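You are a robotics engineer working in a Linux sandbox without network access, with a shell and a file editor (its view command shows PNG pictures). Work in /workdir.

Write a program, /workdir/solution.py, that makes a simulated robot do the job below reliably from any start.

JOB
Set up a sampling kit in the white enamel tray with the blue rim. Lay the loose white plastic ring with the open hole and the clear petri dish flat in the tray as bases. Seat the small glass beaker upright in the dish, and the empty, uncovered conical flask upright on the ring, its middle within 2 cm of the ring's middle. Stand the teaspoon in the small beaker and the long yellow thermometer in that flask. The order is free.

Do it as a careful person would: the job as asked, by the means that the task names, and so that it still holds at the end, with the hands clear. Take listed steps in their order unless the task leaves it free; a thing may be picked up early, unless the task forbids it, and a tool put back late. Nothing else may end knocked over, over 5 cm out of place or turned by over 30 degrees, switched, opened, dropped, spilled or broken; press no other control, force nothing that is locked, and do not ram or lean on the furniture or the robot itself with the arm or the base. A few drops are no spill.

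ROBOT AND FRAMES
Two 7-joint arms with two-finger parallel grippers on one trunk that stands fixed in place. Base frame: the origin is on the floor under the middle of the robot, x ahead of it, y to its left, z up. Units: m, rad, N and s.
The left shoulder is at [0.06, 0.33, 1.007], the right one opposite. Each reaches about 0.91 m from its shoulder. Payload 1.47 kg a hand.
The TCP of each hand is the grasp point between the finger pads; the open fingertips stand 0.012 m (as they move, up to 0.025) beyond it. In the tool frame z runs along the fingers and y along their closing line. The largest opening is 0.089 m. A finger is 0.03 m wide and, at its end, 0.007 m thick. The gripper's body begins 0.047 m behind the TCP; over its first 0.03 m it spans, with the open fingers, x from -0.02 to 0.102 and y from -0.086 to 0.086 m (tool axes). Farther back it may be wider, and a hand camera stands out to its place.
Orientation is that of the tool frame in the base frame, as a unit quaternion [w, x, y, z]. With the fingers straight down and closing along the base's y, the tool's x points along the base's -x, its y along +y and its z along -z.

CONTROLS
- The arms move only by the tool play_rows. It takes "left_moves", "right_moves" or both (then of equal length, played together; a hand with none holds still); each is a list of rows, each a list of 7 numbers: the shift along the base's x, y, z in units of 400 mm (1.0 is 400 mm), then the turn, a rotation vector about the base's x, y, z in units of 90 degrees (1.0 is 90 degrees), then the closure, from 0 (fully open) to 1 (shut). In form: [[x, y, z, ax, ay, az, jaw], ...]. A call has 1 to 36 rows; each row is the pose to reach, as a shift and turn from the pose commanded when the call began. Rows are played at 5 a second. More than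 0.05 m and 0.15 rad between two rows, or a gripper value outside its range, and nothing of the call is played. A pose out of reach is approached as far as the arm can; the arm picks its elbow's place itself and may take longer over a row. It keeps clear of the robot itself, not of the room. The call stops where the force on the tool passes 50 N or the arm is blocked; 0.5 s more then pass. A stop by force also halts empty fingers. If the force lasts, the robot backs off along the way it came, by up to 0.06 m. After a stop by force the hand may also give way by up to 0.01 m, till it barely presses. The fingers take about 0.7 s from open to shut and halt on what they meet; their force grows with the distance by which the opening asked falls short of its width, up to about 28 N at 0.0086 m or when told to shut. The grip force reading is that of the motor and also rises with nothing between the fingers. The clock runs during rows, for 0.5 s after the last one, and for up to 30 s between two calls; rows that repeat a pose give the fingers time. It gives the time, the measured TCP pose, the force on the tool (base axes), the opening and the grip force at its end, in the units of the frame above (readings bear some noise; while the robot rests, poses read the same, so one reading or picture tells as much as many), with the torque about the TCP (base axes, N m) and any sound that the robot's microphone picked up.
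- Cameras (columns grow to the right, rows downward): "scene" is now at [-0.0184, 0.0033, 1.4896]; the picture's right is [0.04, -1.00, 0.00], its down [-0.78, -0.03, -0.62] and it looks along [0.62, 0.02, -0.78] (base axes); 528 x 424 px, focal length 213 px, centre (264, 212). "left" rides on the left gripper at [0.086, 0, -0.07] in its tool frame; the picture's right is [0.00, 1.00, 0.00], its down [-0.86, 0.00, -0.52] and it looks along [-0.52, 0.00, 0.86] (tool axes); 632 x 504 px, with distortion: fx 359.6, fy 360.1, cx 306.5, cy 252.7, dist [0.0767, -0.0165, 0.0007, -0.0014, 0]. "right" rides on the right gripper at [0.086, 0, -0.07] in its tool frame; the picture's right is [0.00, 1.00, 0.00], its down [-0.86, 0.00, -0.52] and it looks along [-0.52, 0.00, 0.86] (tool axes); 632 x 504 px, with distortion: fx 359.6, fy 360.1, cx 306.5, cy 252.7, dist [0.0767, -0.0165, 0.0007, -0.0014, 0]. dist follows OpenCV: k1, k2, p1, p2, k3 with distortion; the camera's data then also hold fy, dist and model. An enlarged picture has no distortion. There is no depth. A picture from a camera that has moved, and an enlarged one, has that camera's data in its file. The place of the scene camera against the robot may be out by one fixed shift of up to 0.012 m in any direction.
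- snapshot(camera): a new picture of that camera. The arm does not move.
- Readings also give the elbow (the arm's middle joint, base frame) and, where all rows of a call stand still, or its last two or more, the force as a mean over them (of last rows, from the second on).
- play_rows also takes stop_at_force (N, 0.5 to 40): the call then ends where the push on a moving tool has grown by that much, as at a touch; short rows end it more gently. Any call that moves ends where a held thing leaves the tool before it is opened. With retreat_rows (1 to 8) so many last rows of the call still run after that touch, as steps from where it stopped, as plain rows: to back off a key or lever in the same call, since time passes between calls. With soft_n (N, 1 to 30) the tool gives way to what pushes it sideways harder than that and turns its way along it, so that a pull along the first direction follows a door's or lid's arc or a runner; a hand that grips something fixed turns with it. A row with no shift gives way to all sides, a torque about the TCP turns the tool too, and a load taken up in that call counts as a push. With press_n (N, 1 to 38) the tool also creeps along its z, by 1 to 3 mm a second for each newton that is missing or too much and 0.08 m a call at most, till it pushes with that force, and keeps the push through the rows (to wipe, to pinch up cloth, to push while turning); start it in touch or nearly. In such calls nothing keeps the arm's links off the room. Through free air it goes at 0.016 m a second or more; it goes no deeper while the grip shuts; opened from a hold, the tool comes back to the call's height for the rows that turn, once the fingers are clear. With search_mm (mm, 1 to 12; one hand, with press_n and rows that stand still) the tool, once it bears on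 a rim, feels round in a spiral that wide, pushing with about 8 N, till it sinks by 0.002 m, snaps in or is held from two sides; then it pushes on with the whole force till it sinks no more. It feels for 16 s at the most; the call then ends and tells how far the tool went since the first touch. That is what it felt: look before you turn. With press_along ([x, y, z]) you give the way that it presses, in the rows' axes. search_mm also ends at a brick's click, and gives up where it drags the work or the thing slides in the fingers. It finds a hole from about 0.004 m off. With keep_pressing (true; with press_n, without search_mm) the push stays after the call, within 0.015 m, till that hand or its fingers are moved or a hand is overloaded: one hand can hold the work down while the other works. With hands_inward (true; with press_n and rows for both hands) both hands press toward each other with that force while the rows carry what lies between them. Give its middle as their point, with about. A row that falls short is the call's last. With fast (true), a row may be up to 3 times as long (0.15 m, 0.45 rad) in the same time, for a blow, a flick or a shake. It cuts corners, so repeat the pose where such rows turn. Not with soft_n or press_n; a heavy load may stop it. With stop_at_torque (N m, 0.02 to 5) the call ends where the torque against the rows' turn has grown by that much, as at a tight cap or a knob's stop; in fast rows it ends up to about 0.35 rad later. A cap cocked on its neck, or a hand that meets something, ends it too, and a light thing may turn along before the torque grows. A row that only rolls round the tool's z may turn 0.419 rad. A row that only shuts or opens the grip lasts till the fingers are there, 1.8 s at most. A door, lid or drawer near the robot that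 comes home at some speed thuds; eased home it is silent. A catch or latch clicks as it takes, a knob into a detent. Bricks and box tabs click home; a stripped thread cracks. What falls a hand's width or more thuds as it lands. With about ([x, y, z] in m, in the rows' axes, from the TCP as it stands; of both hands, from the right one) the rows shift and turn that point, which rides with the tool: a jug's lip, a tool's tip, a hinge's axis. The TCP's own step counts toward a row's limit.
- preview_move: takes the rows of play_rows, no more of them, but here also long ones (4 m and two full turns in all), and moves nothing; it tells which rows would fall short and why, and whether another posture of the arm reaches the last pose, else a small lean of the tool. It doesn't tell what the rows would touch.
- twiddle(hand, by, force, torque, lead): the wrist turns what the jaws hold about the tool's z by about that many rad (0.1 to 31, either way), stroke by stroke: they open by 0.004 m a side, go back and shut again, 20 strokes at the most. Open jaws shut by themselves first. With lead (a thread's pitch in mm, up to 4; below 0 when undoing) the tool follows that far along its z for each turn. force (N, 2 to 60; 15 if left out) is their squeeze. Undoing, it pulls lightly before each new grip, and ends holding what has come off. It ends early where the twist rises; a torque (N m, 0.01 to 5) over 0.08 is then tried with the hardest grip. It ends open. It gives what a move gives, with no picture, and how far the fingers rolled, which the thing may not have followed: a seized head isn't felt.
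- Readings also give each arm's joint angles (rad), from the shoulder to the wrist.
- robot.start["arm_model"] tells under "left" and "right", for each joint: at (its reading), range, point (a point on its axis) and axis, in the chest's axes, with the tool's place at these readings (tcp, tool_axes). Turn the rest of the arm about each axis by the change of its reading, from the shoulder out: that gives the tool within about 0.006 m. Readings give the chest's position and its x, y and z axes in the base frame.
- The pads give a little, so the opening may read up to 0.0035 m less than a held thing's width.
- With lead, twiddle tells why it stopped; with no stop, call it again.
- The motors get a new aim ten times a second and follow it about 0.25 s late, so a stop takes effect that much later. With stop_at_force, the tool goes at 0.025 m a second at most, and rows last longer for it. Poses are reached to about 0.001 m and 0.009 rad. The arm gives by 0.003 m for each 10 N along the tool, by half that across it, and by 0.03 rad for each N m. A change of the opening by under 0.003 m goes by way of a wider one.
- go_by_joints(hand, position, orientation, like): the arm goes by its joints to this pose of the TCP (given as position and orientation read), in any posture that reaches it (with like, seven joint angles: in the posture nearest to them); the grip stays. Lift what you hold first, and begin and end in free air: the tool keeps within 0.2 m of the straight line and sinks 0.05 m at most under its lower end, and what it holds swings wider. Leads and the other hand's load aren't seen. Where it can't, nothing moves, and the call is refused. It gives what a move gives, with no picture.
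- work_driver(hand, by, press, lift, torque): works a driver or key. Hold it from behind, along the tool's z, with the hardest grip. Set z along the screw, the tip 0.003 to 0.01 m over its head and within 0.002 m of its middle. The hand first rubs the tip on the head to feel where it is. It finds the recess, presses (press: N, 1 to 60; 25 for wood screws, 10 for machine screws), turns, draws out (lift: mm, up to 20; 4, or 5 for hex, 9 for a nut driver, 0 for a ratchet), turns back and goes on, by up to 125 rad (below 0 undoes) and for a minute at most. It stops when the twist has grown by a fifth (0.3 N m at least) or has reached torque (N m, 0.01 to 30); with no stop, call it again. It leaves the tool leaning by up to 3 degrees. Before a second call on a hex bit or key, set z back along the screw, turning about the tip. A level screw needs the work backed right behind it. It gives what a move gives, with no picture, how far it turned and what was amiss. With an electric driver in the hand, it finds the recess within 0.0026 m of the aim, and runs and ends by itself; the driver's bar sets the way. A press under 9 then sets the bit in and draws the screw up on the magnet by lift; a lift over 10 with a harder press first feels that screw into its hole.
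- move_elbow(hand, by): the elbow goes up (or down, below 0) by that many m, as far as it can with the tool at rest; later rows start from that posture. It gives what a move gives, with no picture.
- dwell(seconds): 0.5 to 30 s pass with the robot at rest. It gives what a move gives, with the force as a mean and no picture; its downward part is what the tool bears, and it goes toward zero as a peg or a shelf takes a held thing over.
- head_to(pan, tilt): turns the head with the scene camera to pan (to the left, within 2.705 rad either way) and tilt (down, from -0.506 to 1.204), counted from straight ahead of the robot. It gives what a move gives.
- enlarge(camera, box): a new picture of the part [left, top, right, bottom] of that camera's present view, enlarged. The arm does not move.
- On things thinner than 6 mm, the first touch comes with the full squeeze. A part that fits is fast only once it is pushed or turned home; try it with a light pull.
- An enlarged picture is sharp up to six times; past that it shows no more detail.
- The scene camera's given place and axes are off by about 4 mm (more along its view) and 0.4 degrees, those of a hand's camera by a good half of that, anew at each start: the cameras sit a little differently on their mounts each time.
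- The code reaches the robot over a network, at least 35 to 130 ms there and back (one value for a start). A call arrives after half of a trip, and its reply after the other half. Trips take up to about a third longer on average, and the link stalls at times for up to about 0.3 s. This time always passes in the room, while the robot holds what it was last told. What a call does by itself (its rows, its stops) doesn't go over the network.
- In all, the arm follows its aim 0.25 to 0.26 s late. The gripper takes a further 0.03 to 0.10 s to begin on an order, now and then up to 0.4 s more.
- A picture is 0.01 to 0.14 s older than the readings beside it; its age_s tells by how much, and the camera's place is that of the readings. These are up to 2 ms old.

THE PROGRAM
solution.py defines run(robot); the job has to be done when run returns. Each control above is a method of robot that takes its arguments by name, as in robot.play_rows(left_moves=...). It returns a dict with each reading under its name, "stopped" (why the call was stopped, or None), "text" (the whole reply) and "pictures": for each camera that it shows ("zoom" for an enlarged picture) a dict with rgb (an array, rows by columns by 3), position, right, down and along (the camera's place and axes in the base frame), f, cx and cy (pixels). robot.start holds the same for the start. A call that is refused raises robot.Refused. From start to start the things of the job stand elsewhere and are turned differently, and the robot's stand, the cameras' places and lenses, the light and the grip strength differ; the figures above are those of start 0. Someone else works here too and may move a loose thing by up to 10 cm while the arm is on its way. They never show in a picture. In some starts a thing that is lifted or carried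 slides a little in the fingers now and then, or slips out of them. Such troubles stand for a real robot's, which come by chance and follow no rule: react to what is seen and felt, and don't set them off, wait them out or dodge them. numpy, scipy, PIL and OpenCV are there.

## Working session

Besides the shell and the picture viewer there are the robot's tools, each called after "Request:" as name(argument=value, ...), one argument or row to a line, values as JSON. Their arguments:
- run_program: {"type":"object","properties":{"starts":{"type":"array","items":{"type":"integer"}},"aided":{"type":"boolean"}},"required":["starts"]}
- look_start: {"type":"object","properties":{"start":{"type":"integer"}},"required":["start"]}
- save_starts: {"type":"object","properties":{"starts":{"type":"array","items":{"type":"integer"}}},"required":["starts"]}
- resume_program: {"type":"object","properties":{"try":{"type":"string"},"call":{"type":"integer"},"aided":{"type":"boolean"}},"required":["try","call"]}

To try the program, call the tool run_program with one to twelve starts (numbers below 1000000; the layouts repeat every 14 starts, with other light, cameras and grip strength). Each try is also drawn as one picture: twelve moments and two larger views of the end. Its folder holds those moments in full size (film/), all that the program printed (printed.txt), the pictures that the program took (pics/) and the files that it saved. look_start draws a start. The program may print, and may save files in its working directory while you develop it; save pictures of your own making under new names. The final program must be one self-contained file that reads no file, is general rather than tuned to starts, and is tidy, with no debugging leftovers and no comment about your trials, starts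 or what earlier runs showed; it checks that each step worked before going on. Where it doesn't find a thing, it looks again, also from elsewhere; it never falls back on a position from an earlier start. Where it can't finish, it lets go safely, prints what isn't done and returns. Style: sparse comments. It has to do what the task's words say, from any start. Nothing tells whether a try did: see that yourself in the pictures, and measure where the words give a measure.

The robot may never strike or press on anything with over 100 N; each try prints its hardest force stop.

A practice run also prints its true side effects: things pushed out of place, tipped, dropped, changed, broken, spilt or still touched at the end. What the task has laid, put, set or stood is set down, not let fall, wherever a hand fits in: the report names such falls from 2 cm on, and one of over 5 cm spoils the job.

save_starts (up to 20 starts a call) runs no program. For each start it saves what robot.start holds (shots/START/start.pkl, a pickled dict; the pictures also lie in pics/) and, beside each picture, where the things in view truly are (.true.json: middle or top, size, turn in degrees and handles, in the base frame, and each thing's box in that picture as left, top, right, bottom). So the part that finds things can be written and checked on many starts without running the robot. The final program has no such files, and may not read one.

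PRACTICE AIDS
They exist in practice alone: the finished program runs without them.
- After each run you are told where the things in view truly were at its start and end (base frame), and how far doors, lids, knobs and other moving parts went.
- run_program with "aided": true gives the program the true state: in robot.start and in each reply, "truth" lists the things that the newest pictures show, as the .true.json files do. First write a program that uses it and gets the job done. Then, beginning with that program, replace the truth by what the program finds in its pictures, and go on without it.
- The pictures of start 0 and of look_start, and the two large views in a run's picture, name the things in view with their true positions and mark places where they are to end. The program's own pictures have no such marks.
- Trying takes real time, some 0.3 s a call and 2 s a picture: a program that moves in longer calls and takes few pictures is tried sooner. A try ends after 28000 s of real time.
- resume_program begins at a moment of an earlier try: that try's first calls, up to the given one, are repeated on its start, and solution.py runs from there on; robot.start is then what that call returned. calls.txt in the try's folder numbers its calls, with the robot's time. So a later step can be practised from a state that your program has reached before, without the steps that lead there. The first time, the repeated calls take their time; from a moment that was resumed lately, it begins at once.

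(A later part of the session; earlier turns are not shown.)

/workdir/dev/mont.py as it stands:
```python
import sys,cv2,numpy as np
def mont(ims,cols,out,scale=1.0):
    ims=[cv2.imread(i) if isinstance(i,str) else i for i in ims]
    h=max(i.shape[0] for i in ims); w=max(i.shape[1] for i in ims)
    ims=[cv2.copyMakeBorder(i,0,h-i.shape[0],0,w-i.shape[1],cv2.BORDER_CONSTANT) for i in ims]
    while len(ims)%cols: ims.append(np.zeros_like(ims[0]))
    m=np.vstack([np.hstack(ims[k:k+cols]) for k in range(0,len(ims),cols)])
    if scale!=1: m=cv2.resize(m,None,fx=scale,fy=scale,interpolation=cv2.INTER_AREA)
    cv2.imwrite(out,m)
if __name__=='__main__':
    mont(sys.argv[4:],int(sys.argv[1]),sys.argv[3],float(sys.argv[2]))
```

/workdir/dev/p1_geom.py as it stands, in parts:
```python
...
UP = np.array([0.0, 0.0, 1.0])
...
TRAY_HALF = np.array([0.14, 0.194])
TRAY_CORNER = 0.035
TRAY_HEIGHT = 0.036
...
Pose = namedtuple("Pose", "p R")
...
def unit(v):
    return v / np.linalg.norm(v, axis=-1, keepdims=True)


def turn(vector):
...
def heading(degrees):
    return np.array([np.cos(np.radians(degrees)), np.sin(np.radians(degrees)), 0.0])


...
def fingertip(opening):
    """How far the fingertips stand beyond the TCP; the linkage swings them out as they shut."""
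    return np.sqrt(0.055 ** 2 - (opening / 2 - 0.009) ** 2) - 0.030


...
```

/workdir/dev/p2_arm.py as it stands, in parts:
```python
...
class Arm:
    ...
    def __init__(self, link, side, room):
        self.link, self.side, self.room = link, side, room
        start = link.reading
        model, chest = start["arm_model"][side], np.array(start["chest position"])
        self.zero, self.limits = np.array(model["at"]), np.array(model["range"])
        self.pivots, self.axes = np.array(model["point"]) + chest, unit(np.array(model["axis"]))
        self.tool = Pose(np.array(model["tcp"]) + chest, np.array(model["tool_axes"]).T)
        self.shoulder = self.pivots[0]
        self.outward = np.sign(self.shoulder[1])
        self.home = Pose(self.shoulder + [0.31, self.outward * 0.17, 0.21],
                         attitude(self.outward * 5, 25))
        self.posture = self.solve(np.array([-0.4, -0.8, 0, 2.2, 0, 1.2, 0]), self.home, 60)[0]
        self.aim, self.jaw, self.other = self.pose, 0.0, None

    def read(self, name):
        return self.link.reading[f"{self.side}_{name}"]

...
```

Request:
run_program(
  starts=[15,16,18,19,21,22,27],
  aided=true,
)

```text
start 15: the program ran to its end; ended at 23 s after 14 calls; force stops 0; side effects: none; picture: runs/005_start15/film.png
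truly, at the start (base frame, m): bath ring middle [0.429, -0.065, 0.856], turned 177.0 degrees; enamel tray top [0.551, 0.315, 0.853], turned 180.0 degrees; petri dish middle [0.584, -0.184, 0.857], turned 76.0 degrees; small beaker middle [0.414, -0.233, 0.898], turned 179.0 degrees; conical flask middle [0.705, -0.233, 0.922], turned -164.0 degrees; teaspoon middle [0.498, 0.195, 0.861], turned 180.0 degrees; lab thermometer middle [0.64, 0.32, 0.859], turned -90.0 degrees; enamel tray middle [0.551, 0.315, 0.868], turned 180.0 degrees
truly, at the end (base frame, m): bath ring middle [0.429, -0.065, 0.856], turned 177.0 degrees; enamel tray top [0.551, 0.315, 0.853], turned 180.0 degrees; petri dish middle [0.584, -0.184, 0.857], turned 76.0 degrees; small beaker middle [0.414, -0.233, 0.898], turned 179.0 degrees; conical flask middle [0.705, -0.233, 0.922], turned -164.0 degrees; teaspoon middle [0.498, 0.195, 0.861], turned 180.0 degrees; lab thermometer middle [0.64, 0.32, 0.859], turned -90.0 degrees; eyewash dust cap middle [0.807, -0.155, 1.102], turned to -0.0 degrees (shut 0.0, open 110.0); eyewash lever middle [0.788, -0.124, 1.002], turned to 0.0 degrees (shut 0.0, open 16.0); enamel tray middle [0.551, 0.315, 0.868], turned 180.0 degrees
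truly, parts that move: eyewash lever turns from 0 (shut) to 16 (open) degrees: 0 at the start, 0 to 0 on the way, 0 at the end; eyewash dust cap turns from 0 (shut) to 110 (open) degrees: -0 at the start, -0 to -0 on the way, -0 at the end
go left [0.36 0.3  1.25] err [-0.0004 -0.0005 -0.0006] 0.005 stop None F [0.2, -0.3, -1.0] open 0.0886 0.1 [] 1.8s
go right [ 0.36 -0.3   1.25] err [-0.0011  0.     -0.0003] 0.003 stop None F [0.0, -0.2, -0.8] open 0.0891 0.1 [] 1.5s
go left [0.37  0.5   1.217] err [ 0.0005 -0.0003  0.0007] 0.003 stop None F [0.6, 0.7, 0.2] open 0.0886 0.1 [] 4.3s
    [-0.075, -0.691, -0.318, 2.021, -0.084, 1.365, -0.279] [-0.0901, 0.3358, 1.263]
go right [ 0.37  -0.5    1.217] err [ 0.0003  0.0012 -0.0002] 0.003 stop None F [0.8, -0.2, 0.7] open 0.0891 0.0 [] 5.6s
    [0.101, -0.738, -0.4, 2.023, -0.199, 1.377, -0.176] [-0.0989, -0.3667, 1.2572]
go left [0.427  0.24   1.1923] err [-0.0008 -0.0005 -0.0004] 0.005 stop None F [-0.1, 0.3, 0.9] open 0.0886 0.0 [] 2.1s
    [-0.016, -0.859, 0.232, 2.381, 0.047, 0.885, 0.192] [-0.127, 0.3138, 1.2391]
go left [0.4766 0.0633 1.1693] err [0.0005 0.001  0.0001] 0.006 stop None F [0.3, -0.7, -0.5] open 0.0886 0.0 [] 2.3s
    [0.71, -0.492, -0.176, 2.325, 0.438, 0.473, -0.665] [-0.0037, 0.3988, 1.2872]
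go left [0.37  0.5   1.217] err [ 0.0002  0.0006 -0.0006] 0.008 stop None F [-0.3, 0.5, -0.1] open 0.0886 0.0 [] 2.8s
go right [ 0.417  -0.15    1.1923] err [ 0.0001 -0.0001  0.0004] 0.004 stop None F [0.6, 0.1, 1.0] open 0.0891 0.0 [] 3.0s
    [0.131, -0.756, 0.349, 2.288, -0.091, 0.915, 0.501] [-0.1043, -0.3353, 1.2565]
go right [ 0.5332 -0.0852  1.1923] err [-0.0011 -0.0018  0.001 ] 0.004 stop None F [0.6, -0.2, 0.3] open 0.0891 0.2 [] 2.2s
    [0.232, -0.323, 0.234, 2.039, -0.019, 0.688, 0.143] [0.0125, -0.3282, 1.2996]

start 16: the program ran to its end; ended at 27 s after 14 calls; force stops 0; side effects: none; picture: runs/005_start16/film.png
truly, at the start (base frame, m): bath ring middle [0.44, -0.071, 0.856], turned 180.0 degrees; enamel tray top [0.501, 0.204, 0.853], turned 180.0 degrees; petri dish middle [0.583, -0.062, 0.857], turned -82.0 degrees; small beaker middle [0.535, -0.244, 0.898], turned 97.0 degrees; conical flask middle [0.653, -0.221, 0.922], turned 107.0 degrees; teaspoon middle [0.448, 0.084, 0.861], turned 180.0 degrees; lab thermometer middle [0.59, 0.209, 0.859], turned -90.0 degrees
truly, at the end (base frame, m): bath ring middle [0.44, -0.071, 0.856], turned 180.0 degrees; enamel tray top [0.501, 0.204, 0.853], turned 180.0 degrees; petri dish middle [0.583, -0.062, 0.857], turned -82.0 degrees; small beaker middle [0.535, -0.244, 0.898], turned 97.0 degrees; conical flask middle [0.653, -0.221, 0.922], turned 107.0 degrees; teaspoon middle [0.448, 0.084, 0.861], turned 180.0 degrees; lab thermometer middle [0.59, 0.209, 0.859], turned -90.0 degrees; eyewash dust cap middle [0.757, -0.155, 1.102], turned to -0.0 degrees (shut 0.0, open 110.0); eyewash lever middle [0.738, -0.124, 1.002], turned to 0.0 degrees (shut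 0.0, open 16.0); large beaker middle [0.75, 0.052, 0.95], turned -168.0 degrees; soap pump middle [0.906, -0.198, 1.0], slid to -0.0 (shut 0.0, open 0.013); enamel tray middle [0.501, 0.204, 0.868], turned 180.0 degrees
truly, parts that move: eyewash dust cap turns from 0 (shut) to 110 (open) degrees: -0 at the start, -0 to -0 on the way, -0 at the end; eyewash lever turns from 0 (shut) to 16 (open) degrees: 0 at the start, 0 to 0 on the way, 0 at the end; soap pump slides from 0 (shut) to 13 (open) mm: -0 at the start, -0 to -0 on the way, -0 at the end
go left [0.36 0.3  1.25] err [-0.0013  0.0002  0.0012] 0.008 stop None F [0.2, -0.9, 0.3] open 0.0889 0.0 [] 2.3s
go right [ 0.36 -0.3   1.25] err [0.0018 0.0028 0.    ] 0.003 stop None F [-0.4, 0.2, 0.6] open 0.089 0.0 [] 2.4s
go left [0.37  0.5   1.217] err [ 0.001   0.0005 -0.0006] 0.01 stop None F [0.2, 0.4, -0.2] open 0.0889 0.1 [] 5.2s
    [-0.328, -0.646, -0.183, 2.018, 0.059, 1.367, -0.405] [-0.0667, 0.2979, 1.2724]
go right [ 0.37  -0.5    1.217] err [-0.0025 -0.0018 -0.0007] 0.006 stop None F [0.5, 0.6, 0.2] open 0.089 0.1 [] 6.1s
    [-0.262, -0.667, -0.227, 2.028, 0.024, 1.361, -0.38] [-0.079, -0.3039, 1.2666]
go left [0.427  0.24   1.1923] err [0.0002 0.0001 0.0009] 0.002 stop None F [0.7, 0.0, 0.0] open 0.0889 0.0 [] 2.2s
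    [-0.229, -0.904, 0.351, 2.37, 0.262, 0.908, 0.017] [-0.1293, 0.2673, 1.2303]
go left [0.4766 0.0633 1.1693] err [ 0.0007  0.0003 -0.0008] 0.01 stop None F [1.0, -0.1, 0.2] open 0.0889 0.2 [] 2.7s
    [0.403, -0.482, 0.084, 2.307, 0.688, 0.538, -0.827] [-0.022, 0.36, 1.2901]
go left [0.37  0.5   1.217] err [-0.0015 -0.0008 -0.0006] 0.008 stop None F [0.6, -0.2, 0.4] open 0.0889 0.1 [] 4.6s
go right [ 0.417  -0.15    1.1923] err [ 0.0017  0.0003 -0.0013] 0.001 stop None F [0.0, -0.2, 0.3] open 0.089 0.1 [] 3.1s
    [-0.195, -0.866, 0.538, 2.286, 0.23, 0.925, 0.255] [-0.1278, -0.2656, 1.2327]
go right [ 0.5332 -0.0852  1.1923] err [-0.0006 -0.0005 -0.001 ] 0.003 stop None F [-0.1, 0.1, -0.7] open 0.089 0.0 [] 2.3s
    [-0.168, -0.377, 0.567, 2.035, 0.213, 0.696, -0.017] [-0.0052, -0.2897, 1.2942]

start 18: the program ran to its end; ended at 25 s after 14 calls; force stops 0; side effects: none; picture: runs/005_start18/film.png
truly, at the start (base frame, m): bath ring middle [0.408, -0.11, 0.856], turned 180.0 degrees; enamel tray top [0.469, 0.165, 0.853], turned 180.0 degrees; petri dish middle [0.554, -0.115, 0.857], turned -164.0 degrees; small beaker middle [0.385, -0.255, 0.898], turned -136.0 degrees; conical flask middle [0.598, -0.256, 0.922], turned -70.0 degrees; teaspoon middle [0.416, 0.045, 0.861], turned 180.0 degrees; lab thermometer middle [0.558, 0.17, 0.859], turned -90.0 degrees; enamel tray middle [0.469, 0.165, 0.868], turned 180.0 degrees; large beaker middle [0.718, 0.013, 0.95], turned -168.0 degrees; eyewash dust cap middle [0.757, -0.155, 1.102], turned to -0.0 degrees (shut 0.0, open 110.0); eyewash lever middle [0.738, -0.124, 1.002], turned to 0.0 degrees (shut 0.0, open 16.0)
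truly, at the end (base frame, m): bath ring middle [0.408, -0.11, 0.856], turned 180.0 degrees; enamel tray top [0.469, 0.165, 0.853], turned 180.0 degrees; petri dish middle [0.554, -0.115, 0.857], turned -164.0 degrees; small beaker middle [0.385, -0.255, 0.898], turned -136.0 degrees; conical flask middle [0.598, -0.256, 0.922], turned -70.0 degrees; teaspoon middle [0.416, 0.045, 0.861], turned 180.0 degrees; lab thermometer middle [0.558, 0.17, 0.859], turned -90.0 degrees; eyewash dust cap middle [0.757, -0.155, 1.102], turned to -0.0 degrees (shut 0.0, open 110.0); eyewash lever middle [0.738, -0.124, 1.002], turned to 0.0 degrees (shut 0.0, open 16.0); large beaker middle [0.718, 0.013, 0.95], turned -168.0 degrees; enamel tray middle [0.469, 0.165, 0.868], turned 180.0 degrees; soap pump middle [0.906, -0.198, 1.0], slid to -0.0 (shut 0.0, open 0.013)
truly, parts that move: eyewash dust cap turns from 0 (shut) to 110 (open) degrees: -0 at the start, -0 to -0 on the way, -0 at the end; eyewash lever turns from 0 (shut) to 16 (open) degrees: 0 at the start, 0 to 0 on the way, 0 at the end; soap pump slides from 0 (shut) to 13 (open) mm: -0 at the start, -0 to -0 on the way, -0 at the end
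go left [0.36 0.3  1.25] err [-0.0033 -0.0011  0.    ] 0.009 stop None F [0.4, 0.1, 0.2] open 0.0887 0.0 [] 2.5s
go right [ 0.36 -0.3   1.25] err [-0.0003  0.0009  0.001 ] 0.006 stop None F [-0.3, -0.2, -0.2] open 0.089 0.0 [] 2.6s
go left [0.37  0.5   1.217] err [0.0026 0.     0.0003] 0.006 stop None F [0.4, -0.2, 0.1] open 0.0887 0.1 [] 7.5s
    [-0.656, -0.627, 0.005, 2.014, 0.237, 1.386, -0.559] [-0.0445, 0.2536, 1.2768]
go right [ 0.37  -0.5    1.217] err [ 0.0005 -0.0021 -0.0006] 0.007 stop None F [0.0, -0.4, -0.5] open 0.089 0.0 [] 8.9s
    [-0.188, -0.668, -0.26, 2.025, -0.026, 1.358, -0.335] [-0.0845, -0.3195, 1.268]
go left [0.427  0.24   1.1923] err [-0.0012  0.0017 -0.0004] 0.004 stop None F [0.2, -0.5, -0.1] open 0.0887 0.0 [] 3.7s
    [-0.524, -1.012, 0.483, 2.354, 0.559, 1.009, -0.215] [-0.1199, 0.1982, 1.2009]
go left [0.4766 0.0633 1.1693] err [ 0.0006 -0.0014 -0.0001] 0.002 stop None F [1.4, 0.3, -0.8] open 0.0887 0.1 [] 3.3s
    [-0.031, -0.525, 0.417, 2.269, 0.958, 0.688, -1.004] [-0.0444, 0.3063, 1.2865]
go left [0.37  0.5   1.217] err [-0.0005  0.0027 -0.0018] 0.003 stop None F [1.2, -0.4, -0.9] open 0.0887 0.0 [] 4.5s
go right [ 0.417  -0.15    1.1923] err [-0.0025  0.0008 -0.001 ] 0.006 stop None F [-0.3, -0.6, -0.1] open 0.089 0.1 [] 4.9s
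    [-0.115, -0.846, 0.496, 2.295, 0.159, 0.92, 0.309] [-0.1275, -0.2857, 1.2363]
go right [ 0.5332 -0.0852  1.1923] err [0.0014 0.0006 0.0009] 0.008 stop None F [-0.6, -0.7, -0.1] open 0.089 0.1 [] 2.5s
    [-0.086, -0.347, 0.503, 2.018, 0.14, 0.705, 0.04] [0.0083, -0.2989, 1.2989]

start 19: the program ran to its end; ended at 23 s after 14 calls; force stops 0; side effects: none; picture: runs/005_start19/film.png
truly, at the start (base frame, m): bath ring middle [0.451, -0.06, 0.856], turned 180.0 degrees; enamel tray top [0.512, 0.215, 0.853], turned 180.0 degrees; petri dish middle [0.611, -0.06, 0.857], turned 180.0 degrees; small beaker middle [0.509, -0.218, 0.898], turned -56.0 degrees; conical flask middle [0.695, -0.178, 0.922], turned -102.0 degrees; teaspoon middle [0.459, 0.095, 0.861], turned 180.0 degrees; lab thermometer middle [0.601, 0.22, 0.859], turned -90.0 degrees
truly, at the end (base frame, m): bath ring middle [0.451, -0.06, 0.856], turned 180.0 degrees; enamel tray top [0.512, 0.215, 0.853], turned 180.0 degrees; petri dish middle [0.611, -0.06, 0.857], turned 180.0 degrees; small beaker middle [0.509, -0.218, 0.898], turned -56.0 degrees; conical flask middle [0.695, -0.178, 0.922], turned -102.0 degrees; teaspoon middle [0.459, 0.095, 0.861], turned 180.0 degrees; lab thermometer middle [0.601, 0.22, 0.859], turned -90.0 degrees; eyewash dust cap middle [0.807, -0.105, 1.102], turned to -0.0 degrees (shut 0.0, open 110.0); eyewash lever middle [0.788, -0.074, 1.002], turned to 0.0 degrees (shut 0.0, open 16.0); large beaker middle [0.761, 0.063, 0.95], turned -168.0 degrees; paper cover middle [0.574, -0.475, 1.009], turned -157.0 degrees; measuring cylinder middle [0.803, -0.38, 1.026], turned -138.0 degrees
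truly, parts that move: eyewash dust cap turns from 0 (shut) to 110 (open) degrees: -0 at the start, -0 to -0 on the way, -0 at the end; eyewash lever turns from 0 (shut) to 16 (open) degrees: 0 at the start, 0 to 0 on the way, 0 at the end
go left [0.36 0.3  1.25] err [-0.0001 -0.0029 -0.0021] 0.004 stop None F [0.2, -0.1, 0.4] open 0.0887 0.0 [] 1.8s
go right [ 0.36 -0.3   1.25] err [ 0.0025  0.0003 -0.0017] 0.003 stop None F [-0.3, -0.2, 0.1] open 0.0887 0.1 [] 1.2s
go left [0.37  0.5   1.217] err [0.0003 0.0035 0.0016] 0.008 stop None F [-0.4, -0.1, -0.3] open 0.0887 0.1 [] 4.8s
    [-0.314, -0.649, -0.201, 2.018, 0.058, 1.361, -0.41] [-0.0709, 0.2998, 1.2713]
go right [ 0.37  -0.5    1.217] err [-0.0023 -0.0012  0.0024] 0.003 stop None F [-0.1, 0.4, 0.4] open 0.0887 0.0 [] 5.3s
    [-0.209, -0.674, -0.251, 2.019, -0.009, 1.365, -0.351] [-0.0828, -0.3128, 1.2689]
go left [0.427  0.24   1.1923] err [ 0.0001 -0.0028  0.0026] 0.007 stop None F [-0.2, 0.4, 0.1] open 0.0887 0.1 [] 2.2s
    [-0.223, -0.897, 0.354, 2.358, 0.25, 0.918, 0.038] [-0.1273, 0.2666, 1.2274]
go left [0.4766 0.0633 1.1693] err [ 0.001   0.0001 -0.0009] 0.006 stop None F [-0.1, -0.4, -0.7] open 0.0887 0.0 [] 2.5s
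    [0.417, -0.478, 0.072, 2.304, 0.674, 0.541, -0.831] [-0.0222, 0.3596, 1.2892]
go left [0.37  0.5   1.217] err [-0.0009  0.0026 -0.0004] 0.006 stop None F [0.4, -0.4, 0.4] open 0.0887 0.1 [] 3.1s
go right [ 0.417  -0.15    1.1923] err [-0.0017  0.0023 -0.0019] 0.003 stop None F [-1.1, 0.2, -0.2] open 0.0887 0.0 [] 3.7s
    [-0.136, -0.85, 0.511, 2.293, 0.18, 0.922, 0.298] [-0.1237, -0.2784, 1.2334]
go right [ 0.5332 -0.0852  1.1923] err [-0.0013 -0.0039  0.0025] 0.003 stop None F [-0.5, -0.1, 1.1] open 0.0887 0.1 [] 1.6s
    [-0.096, -0.367, 0.501, 2.032, 0.168, 0.705, 0.005] [0.0002, -0.2985, 1.2985]

start 21: the program ran to its end; ended at 28 s after 14 calls; force stops 0; side effects: none; picture: runs/005_start21/film.png
truly, at the start (base frame, m): bath ring middle [0.44, -0.061, 0.856], turned -180.0 degrees; enamel tray top [0.501, 0.214, 0.853], turned -180.0 degrees; petri dish middle [0.6, -0.061, 0.857], turned -180.0 degrees; small beaker middle [0.525, -0.214, 0.898], turned 178.0 degrees; conical flask middle [0.643, -0.235, 0.922], turned 83.0 degrees; teaspoon middle [0.448, 0.094, 0.861], turned -180.0 degrees; lab thermometer middle [0.59, 0.219, 0.859], turned -90.0 degrees
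truly, at the end (base frame, m): bath ring middle [0.44, -0.061, 0.856], turned -180.0 degrees; enamel tray top [0.501, 0.214, 0.853], turned -180.0 degrees; petri dish middle [0.6, -0.061, 0.857], turned -180.0 degrees; small beaker middle [0.525, -0.214, 0.898], turned 178.0 degrees; conical flask middle [0.643, -0.235, 0.922], turned 83.0 degrees; teaspoon middle [0.448, 0.094, 0.861], turned -180.0 degrees; lab thermometer middle [0.59, 0.219, 0.859], turned -90.0 degrees; eyewash dust cap middle [0.757, -0.155, 1.102], turned to -0.0 degrees (shut 0.0, open 110.0); eyewash lever middle [0.738, -0.123, 1.002], turned to 0.0 degrees (shut 0.0, open 16.0); large beaker middle [0.75, 0.062, 0.95], turned -168.0 degrees; soap pump middle [0.906, -0.197, 1.0], slid to -0.0 (shut 0.0, open 0.013)
truly, parts that move: eyewash dust cap turns from 0 (shut) to 110 (open) degrees: -0 at the start, -0 to -0 on the way, -0 at the end; eyewash lever turns from 0 (shut) to 16 (open) degrees: 0 at the start, 0 to 0 on the way, 0 at the end; soap pump slides from 0 (shut) to 13 (open) mm: -0 at the start, -0 to -0 on the way, -0 at the end
go left [0.36 0.3  1.25] err [-0.0027  0.002  -0.0002] 0.005 stop None F [-0.1, -1.0, 0.6] open 0.0887 0.1 [] 2.2s
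go right [ 0.36 -0.3   1.25] err [-0.0018  0.0017  0.0001] 0.004 stop None F [0.2, 0.2, 1.1] open 0.0889 0.0 [] 2.8s
go left [0.37  0.5   1.217] err [0.0025 0.0002 0.0004] 0.007 stop None F [-0.6, -0.9, -0.1] open 0.0887 0.1 [] 7.3s
    [-0.293, -0.649, -0.197, 2.018, 0.038, 1.36, -0.384] [-0.0725, 0.2987, 1.2724]
go right [ 0.37  -0.5    1.217] err [ 0.0001 -0.0013 -0.0004] 0.007 stop None F [0.4, 0.2, 0.2] open 0.0889 0.1 [] 8.9s
    [-0.326, -0.649, -0.188, 2.021, 0.061, 1.365, -0.41] [-0.0718, -0.2967, 1.2722]
go left [0.427  0.24   1.1923] err [-0.0011 -0.0014 -0.    ] 0.007 stop None F [-0.8, -0.1, 0.2] open 0.0887 0.0 [] 3.9s
    [-0.204, -0.899, 0.34, 2.37, 0.241, 0.911, 0.042] [-0.1302, 0.2741, 1.225]
go left [0.4766 0.0633 1.1693] err [ 0.0011  0.0001 -0.0019] 0.007 stop None F [0.8, 0.4, 0.0] open 0.0887 0.1 [] 3.8s
    [0.471, -0.476, 0.024, 2.309, 0.644, 0.525, -0.812] [-0.0209, 0.3684, 1.2914]
go left [0.37  0.5   1.217] err [ 0.0011 -0.0028  0.0005] 0.002 stop None F [0.4, -0.4, 0.5] open 0.0887 0.0 [] 5.5s
go right [ 0.417  -0.15    1.1923] err [ 0.0016 -0.0025  0.0001] 0.001 stop None F [0.2, 0.1, 0.0] open 0.0889 0.0 [] 5.6s
    [-0.271, -0.902, 0.567, 2.283, 0.312, 0.946, 0.185] [-0.1275, -0.2477, 1.2236]
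go right [ 0.5332 -0.0852  1.1923] err [ 0.0003 -0.0004  0.0017] 0.01 stop None F [-0.4, 0.1, 0.1] open 0.0889 0.0 [] 3.4s
    [-0.278, -0.401, 0.653, 2.023, 0.279, 0.712, -0.054] [-0.0064, -0.2783, 1.291]

start 22: the program ran to its end; ended at 24 s after 14 calls; force stops 0; side effects: none; picture: runs/005_start22/film.png
truly, at the start (base frame, m): bath ring middle [0.411, -0.01, 0.856], turned 180.0 degrees; enamel tray top [0.472, 0.265, 0.853], turned 180.0 degrees; petri dish middle [0.54, 0.002, 0.857], turned -1.0 degrees; small beaker middle [0.54, -0.16, 0.898], turned -132.0 degrees; conical flask middle [0.691, -0.126, 0.922], turned -26.0 degrees; teaspoon middle [0.419, 0.145, 0.861], turned 180.0 degrees; lab thermometer middle [0.561, 0.27, 0.859], turned -90.0 degrees
truly, at the end (base frame, m): bath ring middle [0.411, -0.01, 0.856], turned 180.0 degrees; enamel tray top [0.472, 0.265, 0.853], turned 180.0 degrees; petri dish middle [0.54, 0.002, 0.857], turned -1.0 degrees; small beaker middle [0.54, -0.16, 0.898], turned -132.0 degrees; conical flask middle [0.691, -0.126, 0.922], turned -26.0 degrees; teaspoon middle [0.419, 0.145, 0.861], turned 180.0 degrees; lab thermometer middle [0.561, 0.27, 0.859], turned -90.0 degrees; eyewash dust cap middle [0.757, -0.055, 1.102], turned to -0.0 degrees (shut 0.0, open 110.0); eyewash lever middle [0.738, -0.024, 1.002], turned to 0.0 degrees (shut 0.0, open 16.0); large beaker middle [0.721, 0.113, 0.95], turned -168.0 degrees; paper cover middle [0.524, -0.425, 1.009], turned -157.0 degrees; measuring cylinder middle [0.753, -0.33, 1.026], turned -138.0 degrees; paper cover middle [0.627, -0.425, 0.98], turned -177.0 degrees; soap pump middle [0.906, -0.098, 1.0], slid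 to -0.0 (shut 0.0, open 0.013); tall measuring cylinder middle [0.846, -0.315, 1.07], turned -153.0 degrees; enamel tray middle [0.472, 0.265, 0.868], turned 180.0 degrees
truly, parts that move: eyewash dust cap turns from 0 (shut) to 110 (open) degrees: -0 at the start, -0 to -0 on the way, -0 at the end; eyewash lever turns from 0 (shut) to 16 (open) degrees: 0 at the start, 0 to 0 on the way, 0 at the end; soap pump slides from 0 (shut) to 13 (open) mm: -0 at the start, -0 to -0 on the way, -0 at the end
go left [0.36 0.3  1.25] err [-0.0013 -0.0013 -0.0011] 0.006 stop None F [0.5, 0.0, -0.4] open 0.0887 0.1 [] 1.4s
go right [ 0.36 -0.3   1.25] err [0.001  0.0007 0.0008] 0.003 stop None F [0.0, 0.0, 0.3] open 0.0886 0.2 [] 1.9s
go left [0.37  0.5   1.217] err [0.0017 0.0022 0.0012] 0.007 stop None F [0.4, -0.6, 0.3] open 0.0887 0.1 [] 4.6s
    [-0.129, -0.674, -0.297, 2.014, -0.049, 1.361, -0.309] [-0.0849, 0.3295, 1.266]
go right [ 0.37  -0.5    1.217] err [-0.0002 -0.0002 -0.0017] 0.005 stop None F [-0.2, 0.6, -0.7] open 0.0886 0.0 [] 5.4s
    [-0.332, -0.654, -0.185, 2.03, 0.065, 1.358, -0.414] [-0.0702, -0.2955, 1.2702]
go left [0.427  0.24   1.1923] err [ 0.0012 -0.0028  0.0006] 0.009 stop None F [0.1, 0.4, -0.2] open 0.0887 0.0 [] 2.0s
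    [-0.056, -0.86, 0.264, 2.375, 0.08, 0.88, 0.162] [-0.128, 0.3039, 1.238]
go left [0.4766 0.0633 1.1693] err [-0.0029  0.0007  0.0001] 0.006 stop None F [-1.3, -0.1, -0.4] open 0.0887 0.1 [] 2.2s
    [0.656, -0.497, -0.126, 2.327, 0.478, 0.49, -0.679] [-0.0082, 0.3915, 1.2916]
go left [0.37  0.5   1.217] err [ 0.0011  0.0016 -0.001 ] 0.002 stop None F [0.0, 0.6, -0.3] open 0.0887 0.1 [] 4.1s
go right [ 0.417  -0.15    1.1923] err [-0.0001  0.0013  0.0009] 0.01 stop None F [0.5, -0.7, 0.3] open 0.0886 0.0 [] 3.0s
    [-0.281, -0.908, 0.579, 2.274, 0.321, 0.955, 0.197] [-0.1273, -0.2481, 1.2233]
go right [ 0.5332 -0.0852  1.1923] err [ 0.0014  0.001  -0.0011] 0.006 stop None F [-0.4, 0.3, 0.2] open 0.0886 0.0 [] 2.1s
    [-0.281, -0.398, 0.658, 2.026, 0.284, 0.705, -0.068] [-0.0024, -0.2797, 1.2931]

start 27: the program ran to its end; ended at 26 s after 14 calls; force stops 0; side effects: none; picture: runs/005_start27/film.png
truly, at the start (base frame, m): bath ring middle [0.49, -0.035, 0.856], turned 180.0 degrees; enamel tray top [0.551, 0.24, 0.853], turned 180.0 degrees; petri dish middle [0.537, -0.187, 0.857], turned 78.0 degrees; small beaker middle [0.419, -0.217, 0.898], turned -51.0 degrees; conical flask middle [0.723, -0.173, 0.922], turned -166.0 degrees; teaspoon middle [0.498, 0.12, 0.861], turned 180.0 degrees; lab thermometer middle [0.64, 0.245, 0.859], turned -90.0 degrees; paper cover middle [0.574, -0.475, 1.009], turned -157.0 degrees; paper cover middle [0.454, -0.554, 1.013], turned -177.0 degrees
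truly, at the end (base frame, m): bath ring middle [0.49, -0.035, 0.856], turned 180.0 degrees; enamel tray top [0.551, 0.24, 0.853], turned 180.0 degrees; petri dish middle [0.537, -0.187, 0.857], turned 78.0 degrees; small beaker middle [0.419, -0.217, 0.898], turned -51.0 degrees; conical flask middle [0.723, -0.173, 0.922], turned -166.0 degrees; teaspoon middle [0.498, 0.12, 0.861], turned 180.0 degrees; lab thermometer middle [0.64, 0.245, 0.859], turned -90.0 degrees; eyewash dust cap middle [0.807, -0.105, 1.102], turned to -0.0 degrees (shut 0.0, open 110.0); eyewash lever middle [0.788, -0.074, 1.002], turned to 0.0 degrees (shut 0.0, open 16.0); large beaker middle [0.8, 0.089, 0.95], turned -168.0 degrees; paper cover middle [0.574, -0.475, 1.009], turned -157.0 degrees; measuring cylinder middle [0.803, -0.38, 1.026], turned -138.0 degrees
truly, parts that move: eyewash dust cap turns from 0 (shut) to 110 (open) degrees: -0 at the start, -0 to -0 on the way, -0 at the end; eyewash lever turns from 0 (shut) to 16 (open) degrees: 0 at the start, 0 to 0 on the way, 0 at the end
go left [0.36 0.3  1.25] err [0.0006 0.0011 0.0021] 0.006 stop None F [-0.1, -0.7, -0.9] open 0.0886 0.0 [] 2.6s
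go right [ 0.36 -0.3   1.25] err [0.0003 0.0018 0.    ] 0.004 stop None F [0.5, 0.2, 0.9] open 0.089 0.1 [] 3.2s
go left [0.37  0.5   1.217] err [-0.0007  0.001  -0.0024] 0.004 stop None F [0.5, 0.3, 0.8] open 0.0886 0.1 [] 7.7s
    [-0.347, -0.656, -0.176, 2.035, 0.072, 1.356, -0.426] [-0.0726, 0.2921, 1.2709]
go right [ 0.37  -0.5    1.217] err [-0.0001 -0.0004  0.0013] 0.001 stop None F [-0.3, -0.1, 0.3] open 0.089 0.1 [] 7.7s
    [0.141, -0.747, -0.421, 2.014, -0.222, 1.388, -0.159] [-0.0979, -0.3767, 1.2573]
go left [0.427  0.24   1.1923] err [ 0.0014 -0.0009  0.0017] 0.009 stop None F [-0.2, 0.4, 0.6] open 0.0886 0.3 [] 3.9s
    [-0.25, -0.902, 0.363, 2.36, 0.281, 0.918, 0.012] [-0.1272, 0.2608, 1.2242]
go left [0.4766 0.0633 1.1693] err [0.0003 0.0001 0.0002] 0.006 stop None F [0.0, -0.2, 0.0] open 0.0886 0.1 [] 3.0s
    [0.377, -0.48, 0.103, 2.299, 0.695, 0.555, -0.841] [-0.0269, 0.3597, 1.2898]
go left [0.37  0.5   1.217] err [-0.0021 -0.0003 -0.0018] 0.005 stop None F [-0.7, -0.1, -0.2] open 0.0886 0.0 [] 5.4s
go right [ 0.417  -0.15    1.1923] err [ 0.0022 -0.001  -0.0017] 0.005 stop None F [0.2, 0.9, 0.4] open 0.089 0.1 [] 5.9s
    [0.162, -0.75, 0.326, 2.3, -0.126, 0.899, 0.525] [-0.105, -0.3402, 1.255]
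go right [ 0.5332 -0.0852  1.1923] err [-0.001  -0.0002 -0.001 ] 0.008 stop None F [-0.2, 0.0, 0.2] open 0.089 0.0 [] 1.8s
    [0.265, -0.314, 0.209, 2.03, -0.052, 0.698, 0.169] [0.0174, -0.3286, 1.3008]
```

```bash
cd /workdir; ls runs; cut -c1-140 runs/005_start15/printed.txt
```

```text
002_start3
003_start0
004_start0
004_start3
005_start15
005_start16
005_start18
005_start19
005_start21
005_start22
005_start27
go left [0.36 0.3  1.25] err [-0.0004 -0.0005 -0.0006] 0.005 stop None F [0.2, -0.3, -1.0] open 0.0886 0.1 [] 1.8s
go right [ 0.36 -0.3   1.25] err [-0.0011  0.     -0.0003] 0.003 stop None F [0.0, -0.2, -0.8] open 0.0891 0.1 [] 1.5s
go left [0.37  0.5   1.217] err [ 0.0005 -0.0003  0.0007] 0.003 stop None F [0.6, 0.7, 0.2] open 0.0886 0.1 [] 4.3s
    [-0.075, -0.691, -0.318, 2.021, -0.084, 1.365, -0.279] [-0.0901, 0.3358, 1.263]
go right [ 0.37  -0.5    1.217] err [ 0.0003  0.0012 -0.0002] 0.003 stop None F [0.8, -0.2, 0.7] open 0.0891 0.0 [] 5.6s
    [0.101, -0.738, -0.4, 2.023, -0.199, 1.377, -0.176] [-0.0989, -0.3667, 1.2572]
go left [0.427  0.24   1.1923] err [-0.0008 -0.0005 -0.0004] 0.005 stop None F [-0.1, 0.3, 0.9] open 0.0886 0.0 [] 2.1s
    [-0.016, -0.859, 0.232, 2.381, 0.047, 0.885, 0.192] [-0.127, 0.3138, 1.2391]
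go left [0.4766 0.0633 1.1693] err [0.0005 0.001  0.0001] 0.006 stop None F [0.3, -0.7, -0.5] open 0.0886 0.0 [] 2.3s
    [0.71, -0.492, -0.176, 2.325, 0.438, 0.473, -0.665] [-0.0037, 0.3988, 1.2872]
go left [0.37  0.5   1.217] err [ 0.0002  0.0006 -0.0006] 0.008 stop None F [-0.3, 0.5, -0.1] open 0.0886 0.0 [] 2.8s
go right [ 0.417  -0.15    1.1923] err [ 0.0001 -0.0001  0.0004] 0.004 stop None F [0.6, 0.1, 1.0] open 0.0891 0.0 [] 3.0s
    [0.131, -0.756, 0.349, 2.288, -0.091, 0.915, 0.501] [-0.1043, -0.3353, 1.2565]
go right [ 0.5332 -0.0852  1.1923] err [-0.0011 -0.0018  0.001 ] 0.004 stop None F [0.6, -0.2, 0.3] open 0.0891 0.2 [] 2.2s
    [0.232, -0.323, 0.234, 2.039, -0.019, 0.688, 0.143] [0.0125, -0.3282, 1.2996]
```

```bash
cd /workdir/dev; cat > p3_see.py <<'EOF'


# A stroke is a run of model points with their directions, and the mark it leaves in a picture:
# a "line" or "spot" of that width, an "edge", or the "end" of a line.
Stroke = namedtuple("Stroke", "points along tint mark width faint weight")


class View:
    """One picture, free of distortion, with its camera."""

    def __init__(self, picture, mount=None):
        rgb = picture["rgb"]
        self.focal = np.array([picture["f"], picture.get("fy", picture["f"])])
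        self.centre = np.array([picture["cx"], picture["cy"]])
        if "dist" in picture:
            lens = np.eye(3)
            lens[[0, 1], [0, 1]], lens[:2, 2] = self.focal, self.centre
            maps = cv2.initUndistortRectifyMap(lens, np.array(picture["dist"], float), None, lens,
                                               rgb.shape[1::-1], cv2.CV_32FC1)
            rgb = cv2.remap(rgb, *maps, cv2.INTER_CUBIC, borderMode=cv2.BORDER_REPLICATE)
        self.rgb = rgb
        self.given = Pose(np.array(picture["position"], float),
                          np.column_stack([picture[k] for k in ("right", "down", "along")]))
        self.mount(np.zeros(6) if mount is None else mount)
        self.open = np.pad(np.ones(np.array(rgb.shape[:2]) - 6, np.uint8), 3)
        self.layers = {}

    def mount(self, error):
        """Corrects the camera by a shift and a turn in its own axes."""
        self.eye = self.given.p + self.given.R @ error[:3]
        self.axes = self.given.R @ turn(error[3:])

    def pixels(self, points):
        local = (points - self.eye) @ self.axes
        depth = np.maximum(local[..., 2], 1e-3)
        return self.centre + self.focal * local[..., :2] / depth[..., None], depth

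    def hide(self, points):
        pixels, depth = self.pixels(points)
        if (depth > 0.01).sum() > 2:
            hull = cv2.convexHull(np.clip(pixels[depth > 0.01], -9000, 9000).astype(np.int32))
            cv2.fillConvexPoly(self.open, hull, 0)
            cv2.polylines(self.open, [hull], True, 0, 9)

    def tinted(self, tint):
        rgb = self.rgb.astype(np.float32)
        bright = rgb[rgb.sum(-1) >= np.percentile(rgb.sum(-1), 60)]
        r, g, b = np.moveaxis(rgb / np.median(bright, axis=0) + 0.12, -1, 0)
        if tint == "dark":
            return -np.log((r + g + b) / 3)
        if tint == "red":
            return np.log(r / g) - np.maximum(np.log(g / b), 0)
        if tint == "yellow":
            return np.log(np.minimum(r, g) / b)
        return np.log(b / np.maximum(r, g))

    def layer(self, tint, width):
        """First and second derivatives, at the scale that suits a mark of so many pixels."""
        level = int(np.clip(np.round(2 * np.log2(max(width, 1) / 2)), 0, 9))
        if (tint, level) not in self.layers:
            if tint not in self.layers:
                self.layers[tint] = self.tinted(tint)
            sigma = 2 ** (level / 2)
            image = cv2.GaussianBlur(self.layers[tint], (0, 0), sigma)
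            orders = ((1, 0), (0, 1), (2, 0), (1, 1), (0, 2))
            self.layers[tint, level] = np.dstack([
                cv2.Sobel(image, cv2.CV_32F, i, j, scale=sigma ** (i + j) / (8 if i + j == 1 else 4))
                for i, j in orders])
        return self.layers[tint, level]

    def evidence(self, stroke, blur=0.0):
        """Per point, how clearly its mark shows (-1 to 1), and whether it is in sight."""
        pixels, depth = self.pixels(stroke.points)
        run = self.pixels(stroke.points + 1e-3 * stroke.along)[0] - pixels
        tx, ty = np.moveaxis(run / (np.linalg.norm(run, axis=-1, keepdims=True) + 1e-9), -1, 0)
        layer = self.layer(stroke.tint, max(stroke.width, blur) * self.focal[0] / np.median(depth))
        x = np.clip(pixels[..., 0], 0, layer.shape[1] - 1).astype(np.float32)
        y = np.clip(pixels[..., 1], 0, layer.shape[0] - 1).astype(np.float32)
        seen = self.open[y.astype(int), x.astype(int)] * (depth > 0.03) * stroke.weight
        samples = [cv2.remap(layer, x[i:i + 30000], y[i:i + 30000], cv2.INTER_LINEAR)
                   for i in range(0, len(x), 30000)]
        gx, gy, gxx, gxy, gyy = np.moveaxis(np.concatenate(samples), -1, 0)
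        bend_along = gxx * tx ** 2 + 2 * gxy * tx * ty + gyy * ty ** 2
        bend_across = gxx + gyy - bend_along
        slope_along, slope_across = gx * tx + gy * ty, gy * tx - gx * ty
        if stroke.mark == "line":
            value = -bend_across - np.abs(bend_along) - 0.3 * np.abs(slope_across)
        elif stroke.mark == "spot":
            value = -2 * np.maximum(bend_across, bend_along)
        elif stroke.mark == "end":
            value = -slope_along - np.abs(slope_across)
        else:
            value = (np.hypot(slope_across, 0.7 * bend_across)
                     - np.hypot(slope_along, 0.7 * bend_along))
        return np.maximum(value / (np.abs(value) + stroke.faint), -0.4), seen


def match(views, draw, blur=0.0):
    """How well the strokes drawn for each guess agree with the views, and how much is in sight."""
    total, sight, whole = 0.0, 0.0, 0.0
    for view in views:
        for stroke in draw(view.eye):
            value, seen = view.evidence(stroke, blur)
            total, sight = total + (value * seen).mean(-1), sight + seen.mean(-1)
            whole = whole + np.mean(stroke.weight, -1) if np.ndim(stroke.weight) else whole + stroke.weight
    return total / (sight + 0.1 * whole + 1e-9), sight / (whole + 1e-9)


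def climb(rate, start, spread, rounds=10, count=120):
    """Finds the best rated guess near start by ever tighter sampling."""
    random = np.random.default_rng(0)
    spread = np.array(spread, float)
    middle, shape = np.array(start, float), np.eye(len(spread))
    best, top = middle, -np.inf
    for _ in range(rounds):
        steps = random.multivariate_normal(np.zeros(len(spread)), shape, count)
        steps[0] = (best - middle) / spread
        rating = rate(middle + steps * spread)
        order = np.argsort(-rating)[:max(count // 8, 6)]
        best, top = middle + steps[order[0]] * spread, rating[order[0]]
        elite = steps[order] - steps[order[:3]].mean(0)
        middle = middle + steps[order[:3]].mean(0) * spread
        shape = 0.75 * elite.T @ elite / len(elite) + 0.2 * shape
    return best, top


def peaks(guesses, rating, count, spacing):
    chosen = []
    for i in np.argsort(-rating)[:4000]:
        if all(np.linalg.norm(guesses[i, :2] - other[:2]) > spacing for other in chosen):
            chosen.append(guesses[i])
            if len(chosen) == count:
                break
    return chosen


def patch(centre, half, step):
    x, y = (np.arange(c - h, c + h + 1e-9, step) for c, h in zip(centre, np.broadcast_to(half, 2)))
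    return np.stack(np.meshgrid(x, y), -1).reshape(-1, 2)


def at_height(xy, height):
    return np.column_stack([xy, np.broadcast_to(height, len(xy))])


# Round things: circles (radius, height, mark, width, faint, weight), then the wall's profile.
CIRCLES = {
    "ring": [(0.027, 0.013, "edge", 0.001, 0.02, 1.3), (0.042, 0.013, "edge", 0.001, 0.01, 0.8),
             (0.0555, 0.009, "edge", 0.001, 0.01, 0.8), (0.0688, 0.005, "edge", 0.001, 0.01, 1.0)],
    "dish": [(0.0358, 0.001, "line", 0.003, 0.08, 1.0), (0.0435, 0.014, "line", 0.001, 0.02, 1.0)],
    "beaker": [(0.0365, 0.095, "line", 0.0012, 0.02, 1.4), (0.0335, 0.003, "edge", 0.001, 0.01, 0.5)],
    "flask": [(0.031, 0.001, "line", 0.0018, 0.04, 1.0), (0.0172, 0.144, "line", 0.002, 0.04, 0.9),
              (0.0418, 0.011, "edge", 0.001, 0.01, 0.4)],
    "large beaker": [(0.067, 0.003, "edge", 0.002, 0.01, 1.0), (0.071, 0.198, "edge", 0.002, 0.02, 0.5)],
}
WALLS = {
    "beaker": [(0.0345, 0.01), (0.035, 0.088)],
    "flask": [(0.0412, 0.02), (0.0178, 0.104), (0.0168, 0.138)],
    "large beaker": [(0.068, 0.01), (0.068, 0.19)],
}


def draw_round(name, feet, axes, count=40):
    def draw(eye):
        toward = eye - feet
        rise = (toward * axes).sum(-1, keepdims=True)
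        toward = toward - rise * axes
        reach = np.linalg.norm(toward, axis=-1, keepdims=True) + 1e-9
        first = (toward / reach)[:, None]
        second = np.cross(axes[:, None], first)
        angles = np.linspace(0, 2 * np.pi, count, endpoint=False)[:, None]
        out = np.cos(angles) * first + np.sin(angles) * second
        along = np.cos(angles) * second - np.sin(angles) * first
        strokes = [Stroke((feet + height * axes)[:, None] + radius * out, along, "dark", *looks)
                   for radius, height, *looks in CIRCLES[name]]
        wall = WALLS.get(name, [])
        for (r0, h0), (r1, h1) in zip(wall, wall[1:]):
            slope = (r1 - r0) / (h1 - h0)
            cosine = ((r0 + slope * (rise - h0)) / reach)[:, None]
            sides = np.tile([1, -1], count // 5)[:, None]
            parts = np.repeat(np.linspace(0, 1, count // 5), 2)[:, None]
            out = np.clip(cosine, -1, 1) * first + sides * np.sqrt(np.maximum(1 - cosine ** 2, 0)) * second
            points = feet[:, None] + (h0 + parts * (h1 - h0)) * axes[:, None] + (r0 + parts * (r1 - r0)) * out
            weight = (np.abs(cosine[..., 0]) < 0.9) * min(8 * (h1 - h0), 0.7)
            strokes.append(Stroke(points, axes[:, None] + slope * out, "dark", "edge", 0.001, 0.01, weight))
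        return strokes
    return draw


# Long things: runs along the axis (from, to, points, tint, mark, width, faint, weight).
RUNS = {
    "spoon": [(0.024, 0.024, 1, "dark", "spot", 0.024, 0.15, 0.8),
              (0.056, 0.132, 14, "dark", "line", 0.0065, 0.1, 1.2),
              (0.14, 0.14, 1, "dark", "end", 0.006, 0.1, 0.3)],
    "thermometer": [(0.007, 0.007, 1, "red", "spot", 0.006, 0.1, 1.0),
                    (0.28, 0.28, 1, "yellow", "spot", 0.009, 0.1, 1.0),
                    (0.11, 0.265, 16, "yellow", "line", 0.005, 0.015, 0.7),
                    (0.02, 0.09, 8, "red", "line", 0.002, 0.015, 0.4)],
    "eyewash": [(0.02, 0.035, 2, "red", "line", 0.028, 0.1, 0.6),
                (0.11, 0.16, 5, "red", "line", 0.03, 0.1, 1.0),
                (0.055, 0.085, 3, "dark", "line", 0.028, 0.2, 0.6)],
}


def draw_long(name, feet, axes, runs=slice(None)):
    strokes = [Stroke(feet[:, None] + np.linspace(low, high, count)[:, None] * axes[:, None],
                      axes[:, None], *looks) for low, high, count, *looks in RUNS[name][runs]]
    return lambda eye: strokes


def drawing(name, feet, axes, **options):
    axes = np.broadcast_to(axes, feet.shape)
    return (draw_long if name in RUNS else draw_round)(name, feet, axes, **options)


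def draw_tray(guesses, width=0.005):
    """The blue rim, for guesses of x, y, bench height and turn."""
    inner, radius = TRAY_HALF - TRAY_CORNER, TRAY_CORNER - 0.0015
    points, along = [], []
    for quarter, (sx, sy) in enumerate(((1, 1), (-1, 1), (-1, -1), (1, -1))):
        for angle in 90 * quarter + np.array([20, 45, 70]):
            points.append(np.r_[inner * (sx, sy), 0] + radius * heading(angle))
            along.append(heading(angle + 90))
        out = heading(90 * quarter)
        for part in np.linspace(-1, 1, 12):
            points.append(np.r_[inner, 0] * (out + part * heading(90 * quarter + 90)) + radius * out)
            along.append(heading(90 * quarter + 90))
    spin = Rotation.from_rotvec(guesses[:, 3:] * UP).as_matrix().transpose(0, 2, 1)
    points = guesses[:, None, :3] + np.array(points) @ spin + UP * (TRAY_HEIGHT - 0.003)
    strokes = [Stroke(points, np.array(along) @ spin, "blue", "line", width, 0.1, 1.0)]
    return lambda eye: strokes


def finger_edges(opening):
    """The outline of the fingers' ends as the hand's camera sees it, in the tool's axes."""
    tip, half = fingertip(opening) + FZ, opening / 2 + FY
    corners = np.array([[-FX, half, tip - 0.024], [-FX, half, tip], [FX, half, tip],
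                        [FX, half + FT, tip], [FX, half + FT, tip - 0.014]])
    parts = np.linspace(0.15, 0.85, 8)[:, None, None]
    points = (corners[:-1] + parts * np.diff(corners, axis=0)).reshape(-1, 3)
    along = np.tile(unit(np.diff(corners, axis=0)), (8, 1))
    return np.vstack([points, points * [1, -1, 1]]), np.vstack([along, along * [1, -1, 1]])


FX, FY, FZ, FT = 0.016, 0.0, 0.0, 0.0065


def hand_mount(sights):
    """The shift of a hand's camera that puts the fingers where they show."""
    def rate(shifts, blur):
        rating = 0
        for view, pose, opening in sights:
            points, along = finger_edges(opening)
            points = pose.p + points @ pose.R.T - (shifts @ view.axes.T)[:, None]
            stroke = Stroke(points, along @ pose.R.T, "dark", "edge", 0.0005, 0.5, 1.0)
            rating = rating + view.evidence(stroke, blur)[0].mean(-1)
        return rating

    shift = np.zeros(3)
    for blur, spread in ((0.004, 0.003), (0.0015, 0.001), (0.0, 0.0004)):
        shift, _ = climb(lambda shifts: rate(shifts, blur), shift, [spread] * 3)
    return np.r_[shift, 0, 0, 0]
EOF
cat > lib.py <<'EOF'
import pickle,json,time,glob,sys
for _f in ('p1_geom.py','p2_arm.py','p3_see.py'): exec(open('/workdir/dev/'+_f).read())
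from mont import mont
np.set_printoptions(precision=4,suppress=True,linewidth=170)
def load(p): return pickle.load(open(p,'rb'))
def pose_of(read,h):
    w,x,y,z=read[h+'_orientation']; return Pose(np.array(read[h+'_position']),Rotation.from_quat([x,y,z,w]).as_matrix())
def overlay(view,draws,scale=1,im=None,col=(0,0,255)):
    if im is None: im=cv2.resize(view.rgb[:,:,::-1],None,fx=scale,fy=scale,interpolation=cv2.INTER_CUBIC)
    for draw in draws:
        for s in draw(view.eye):
            px,_=view.pixels(s.points[0])
            for u,v in px:
                if abs(u)<5000 and abs(v)<5000: cv2.circle(im,(int(round((u+.5)*scale-.5)),int(round((v+.5)*scale-.5))),1,col,-1)
    return im
EOF
cat > t4.py <<'EOF'
exec(open('lib.py').read())
S=[];ims=[]
for s in range(14):
    d=load(f'/workdir/shots/{s}/start.pkl')
    for h in('left','right'):
        v=View(d['pictures'][h]); pose=pose_of(d,h)
        m=hand_mount([(v,pose,d[h+'_opening'])]); S.append(m[:3]); v.mount(m)
        if s<2:
            p,a=finger_edges(d[h+'_opening'])
            im=overlay(v,[lambda e:[Stroke((pose.p+p@pose.R.T)[None],*[0]*6)]],3)
            ims+= [im[900:1512,200:600],im[900:1512,1250:1650]]
S=np.array(S)*1000
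print(S.mean(0),S.std(0)); print(S.T.round(1))
mont(ims[:4],4,'/workdir/pics/m.png')
EOF
python3 t4.py
```

```text
[ 0.5136 -1.1744  3.0119] [1.6625 2.0476 2.6417]
[[ 1.3  3.6 -1.4  0.6  0.7  1.1  1.8 -2.  -0.6  3.6  3.4 -1.5 -1.8 -0.2  0.2  2.3  1.6 -0.2 -1.5  2.   2.2  0.7 -0.9 -0.1  0.5  1.8 -0.5 -2.2]
 [-2.1 -4.1 -0.2 -0.7 -4.  -4.6 -1.9 -0.1  0.8  2.6 -1.2 -3.1  1.  -1.3 -0.8 -3.1 -0.2  1.4 -1.6 -5.  -0.1 -3.1  2.2  0.5  0.  -3.5  1.2 -2.1]
 [ 2.3  5.7  4.3  8.   3.7  5.7  4.3  2.2  2.8  0.6  2.2  1.9  5.7  2.1  0.7  6.6  0.3 -0.3  3.1 -2.3  6.4  5.5 -1.   3.8  2.1  6.4 -2.   3.4]]
```

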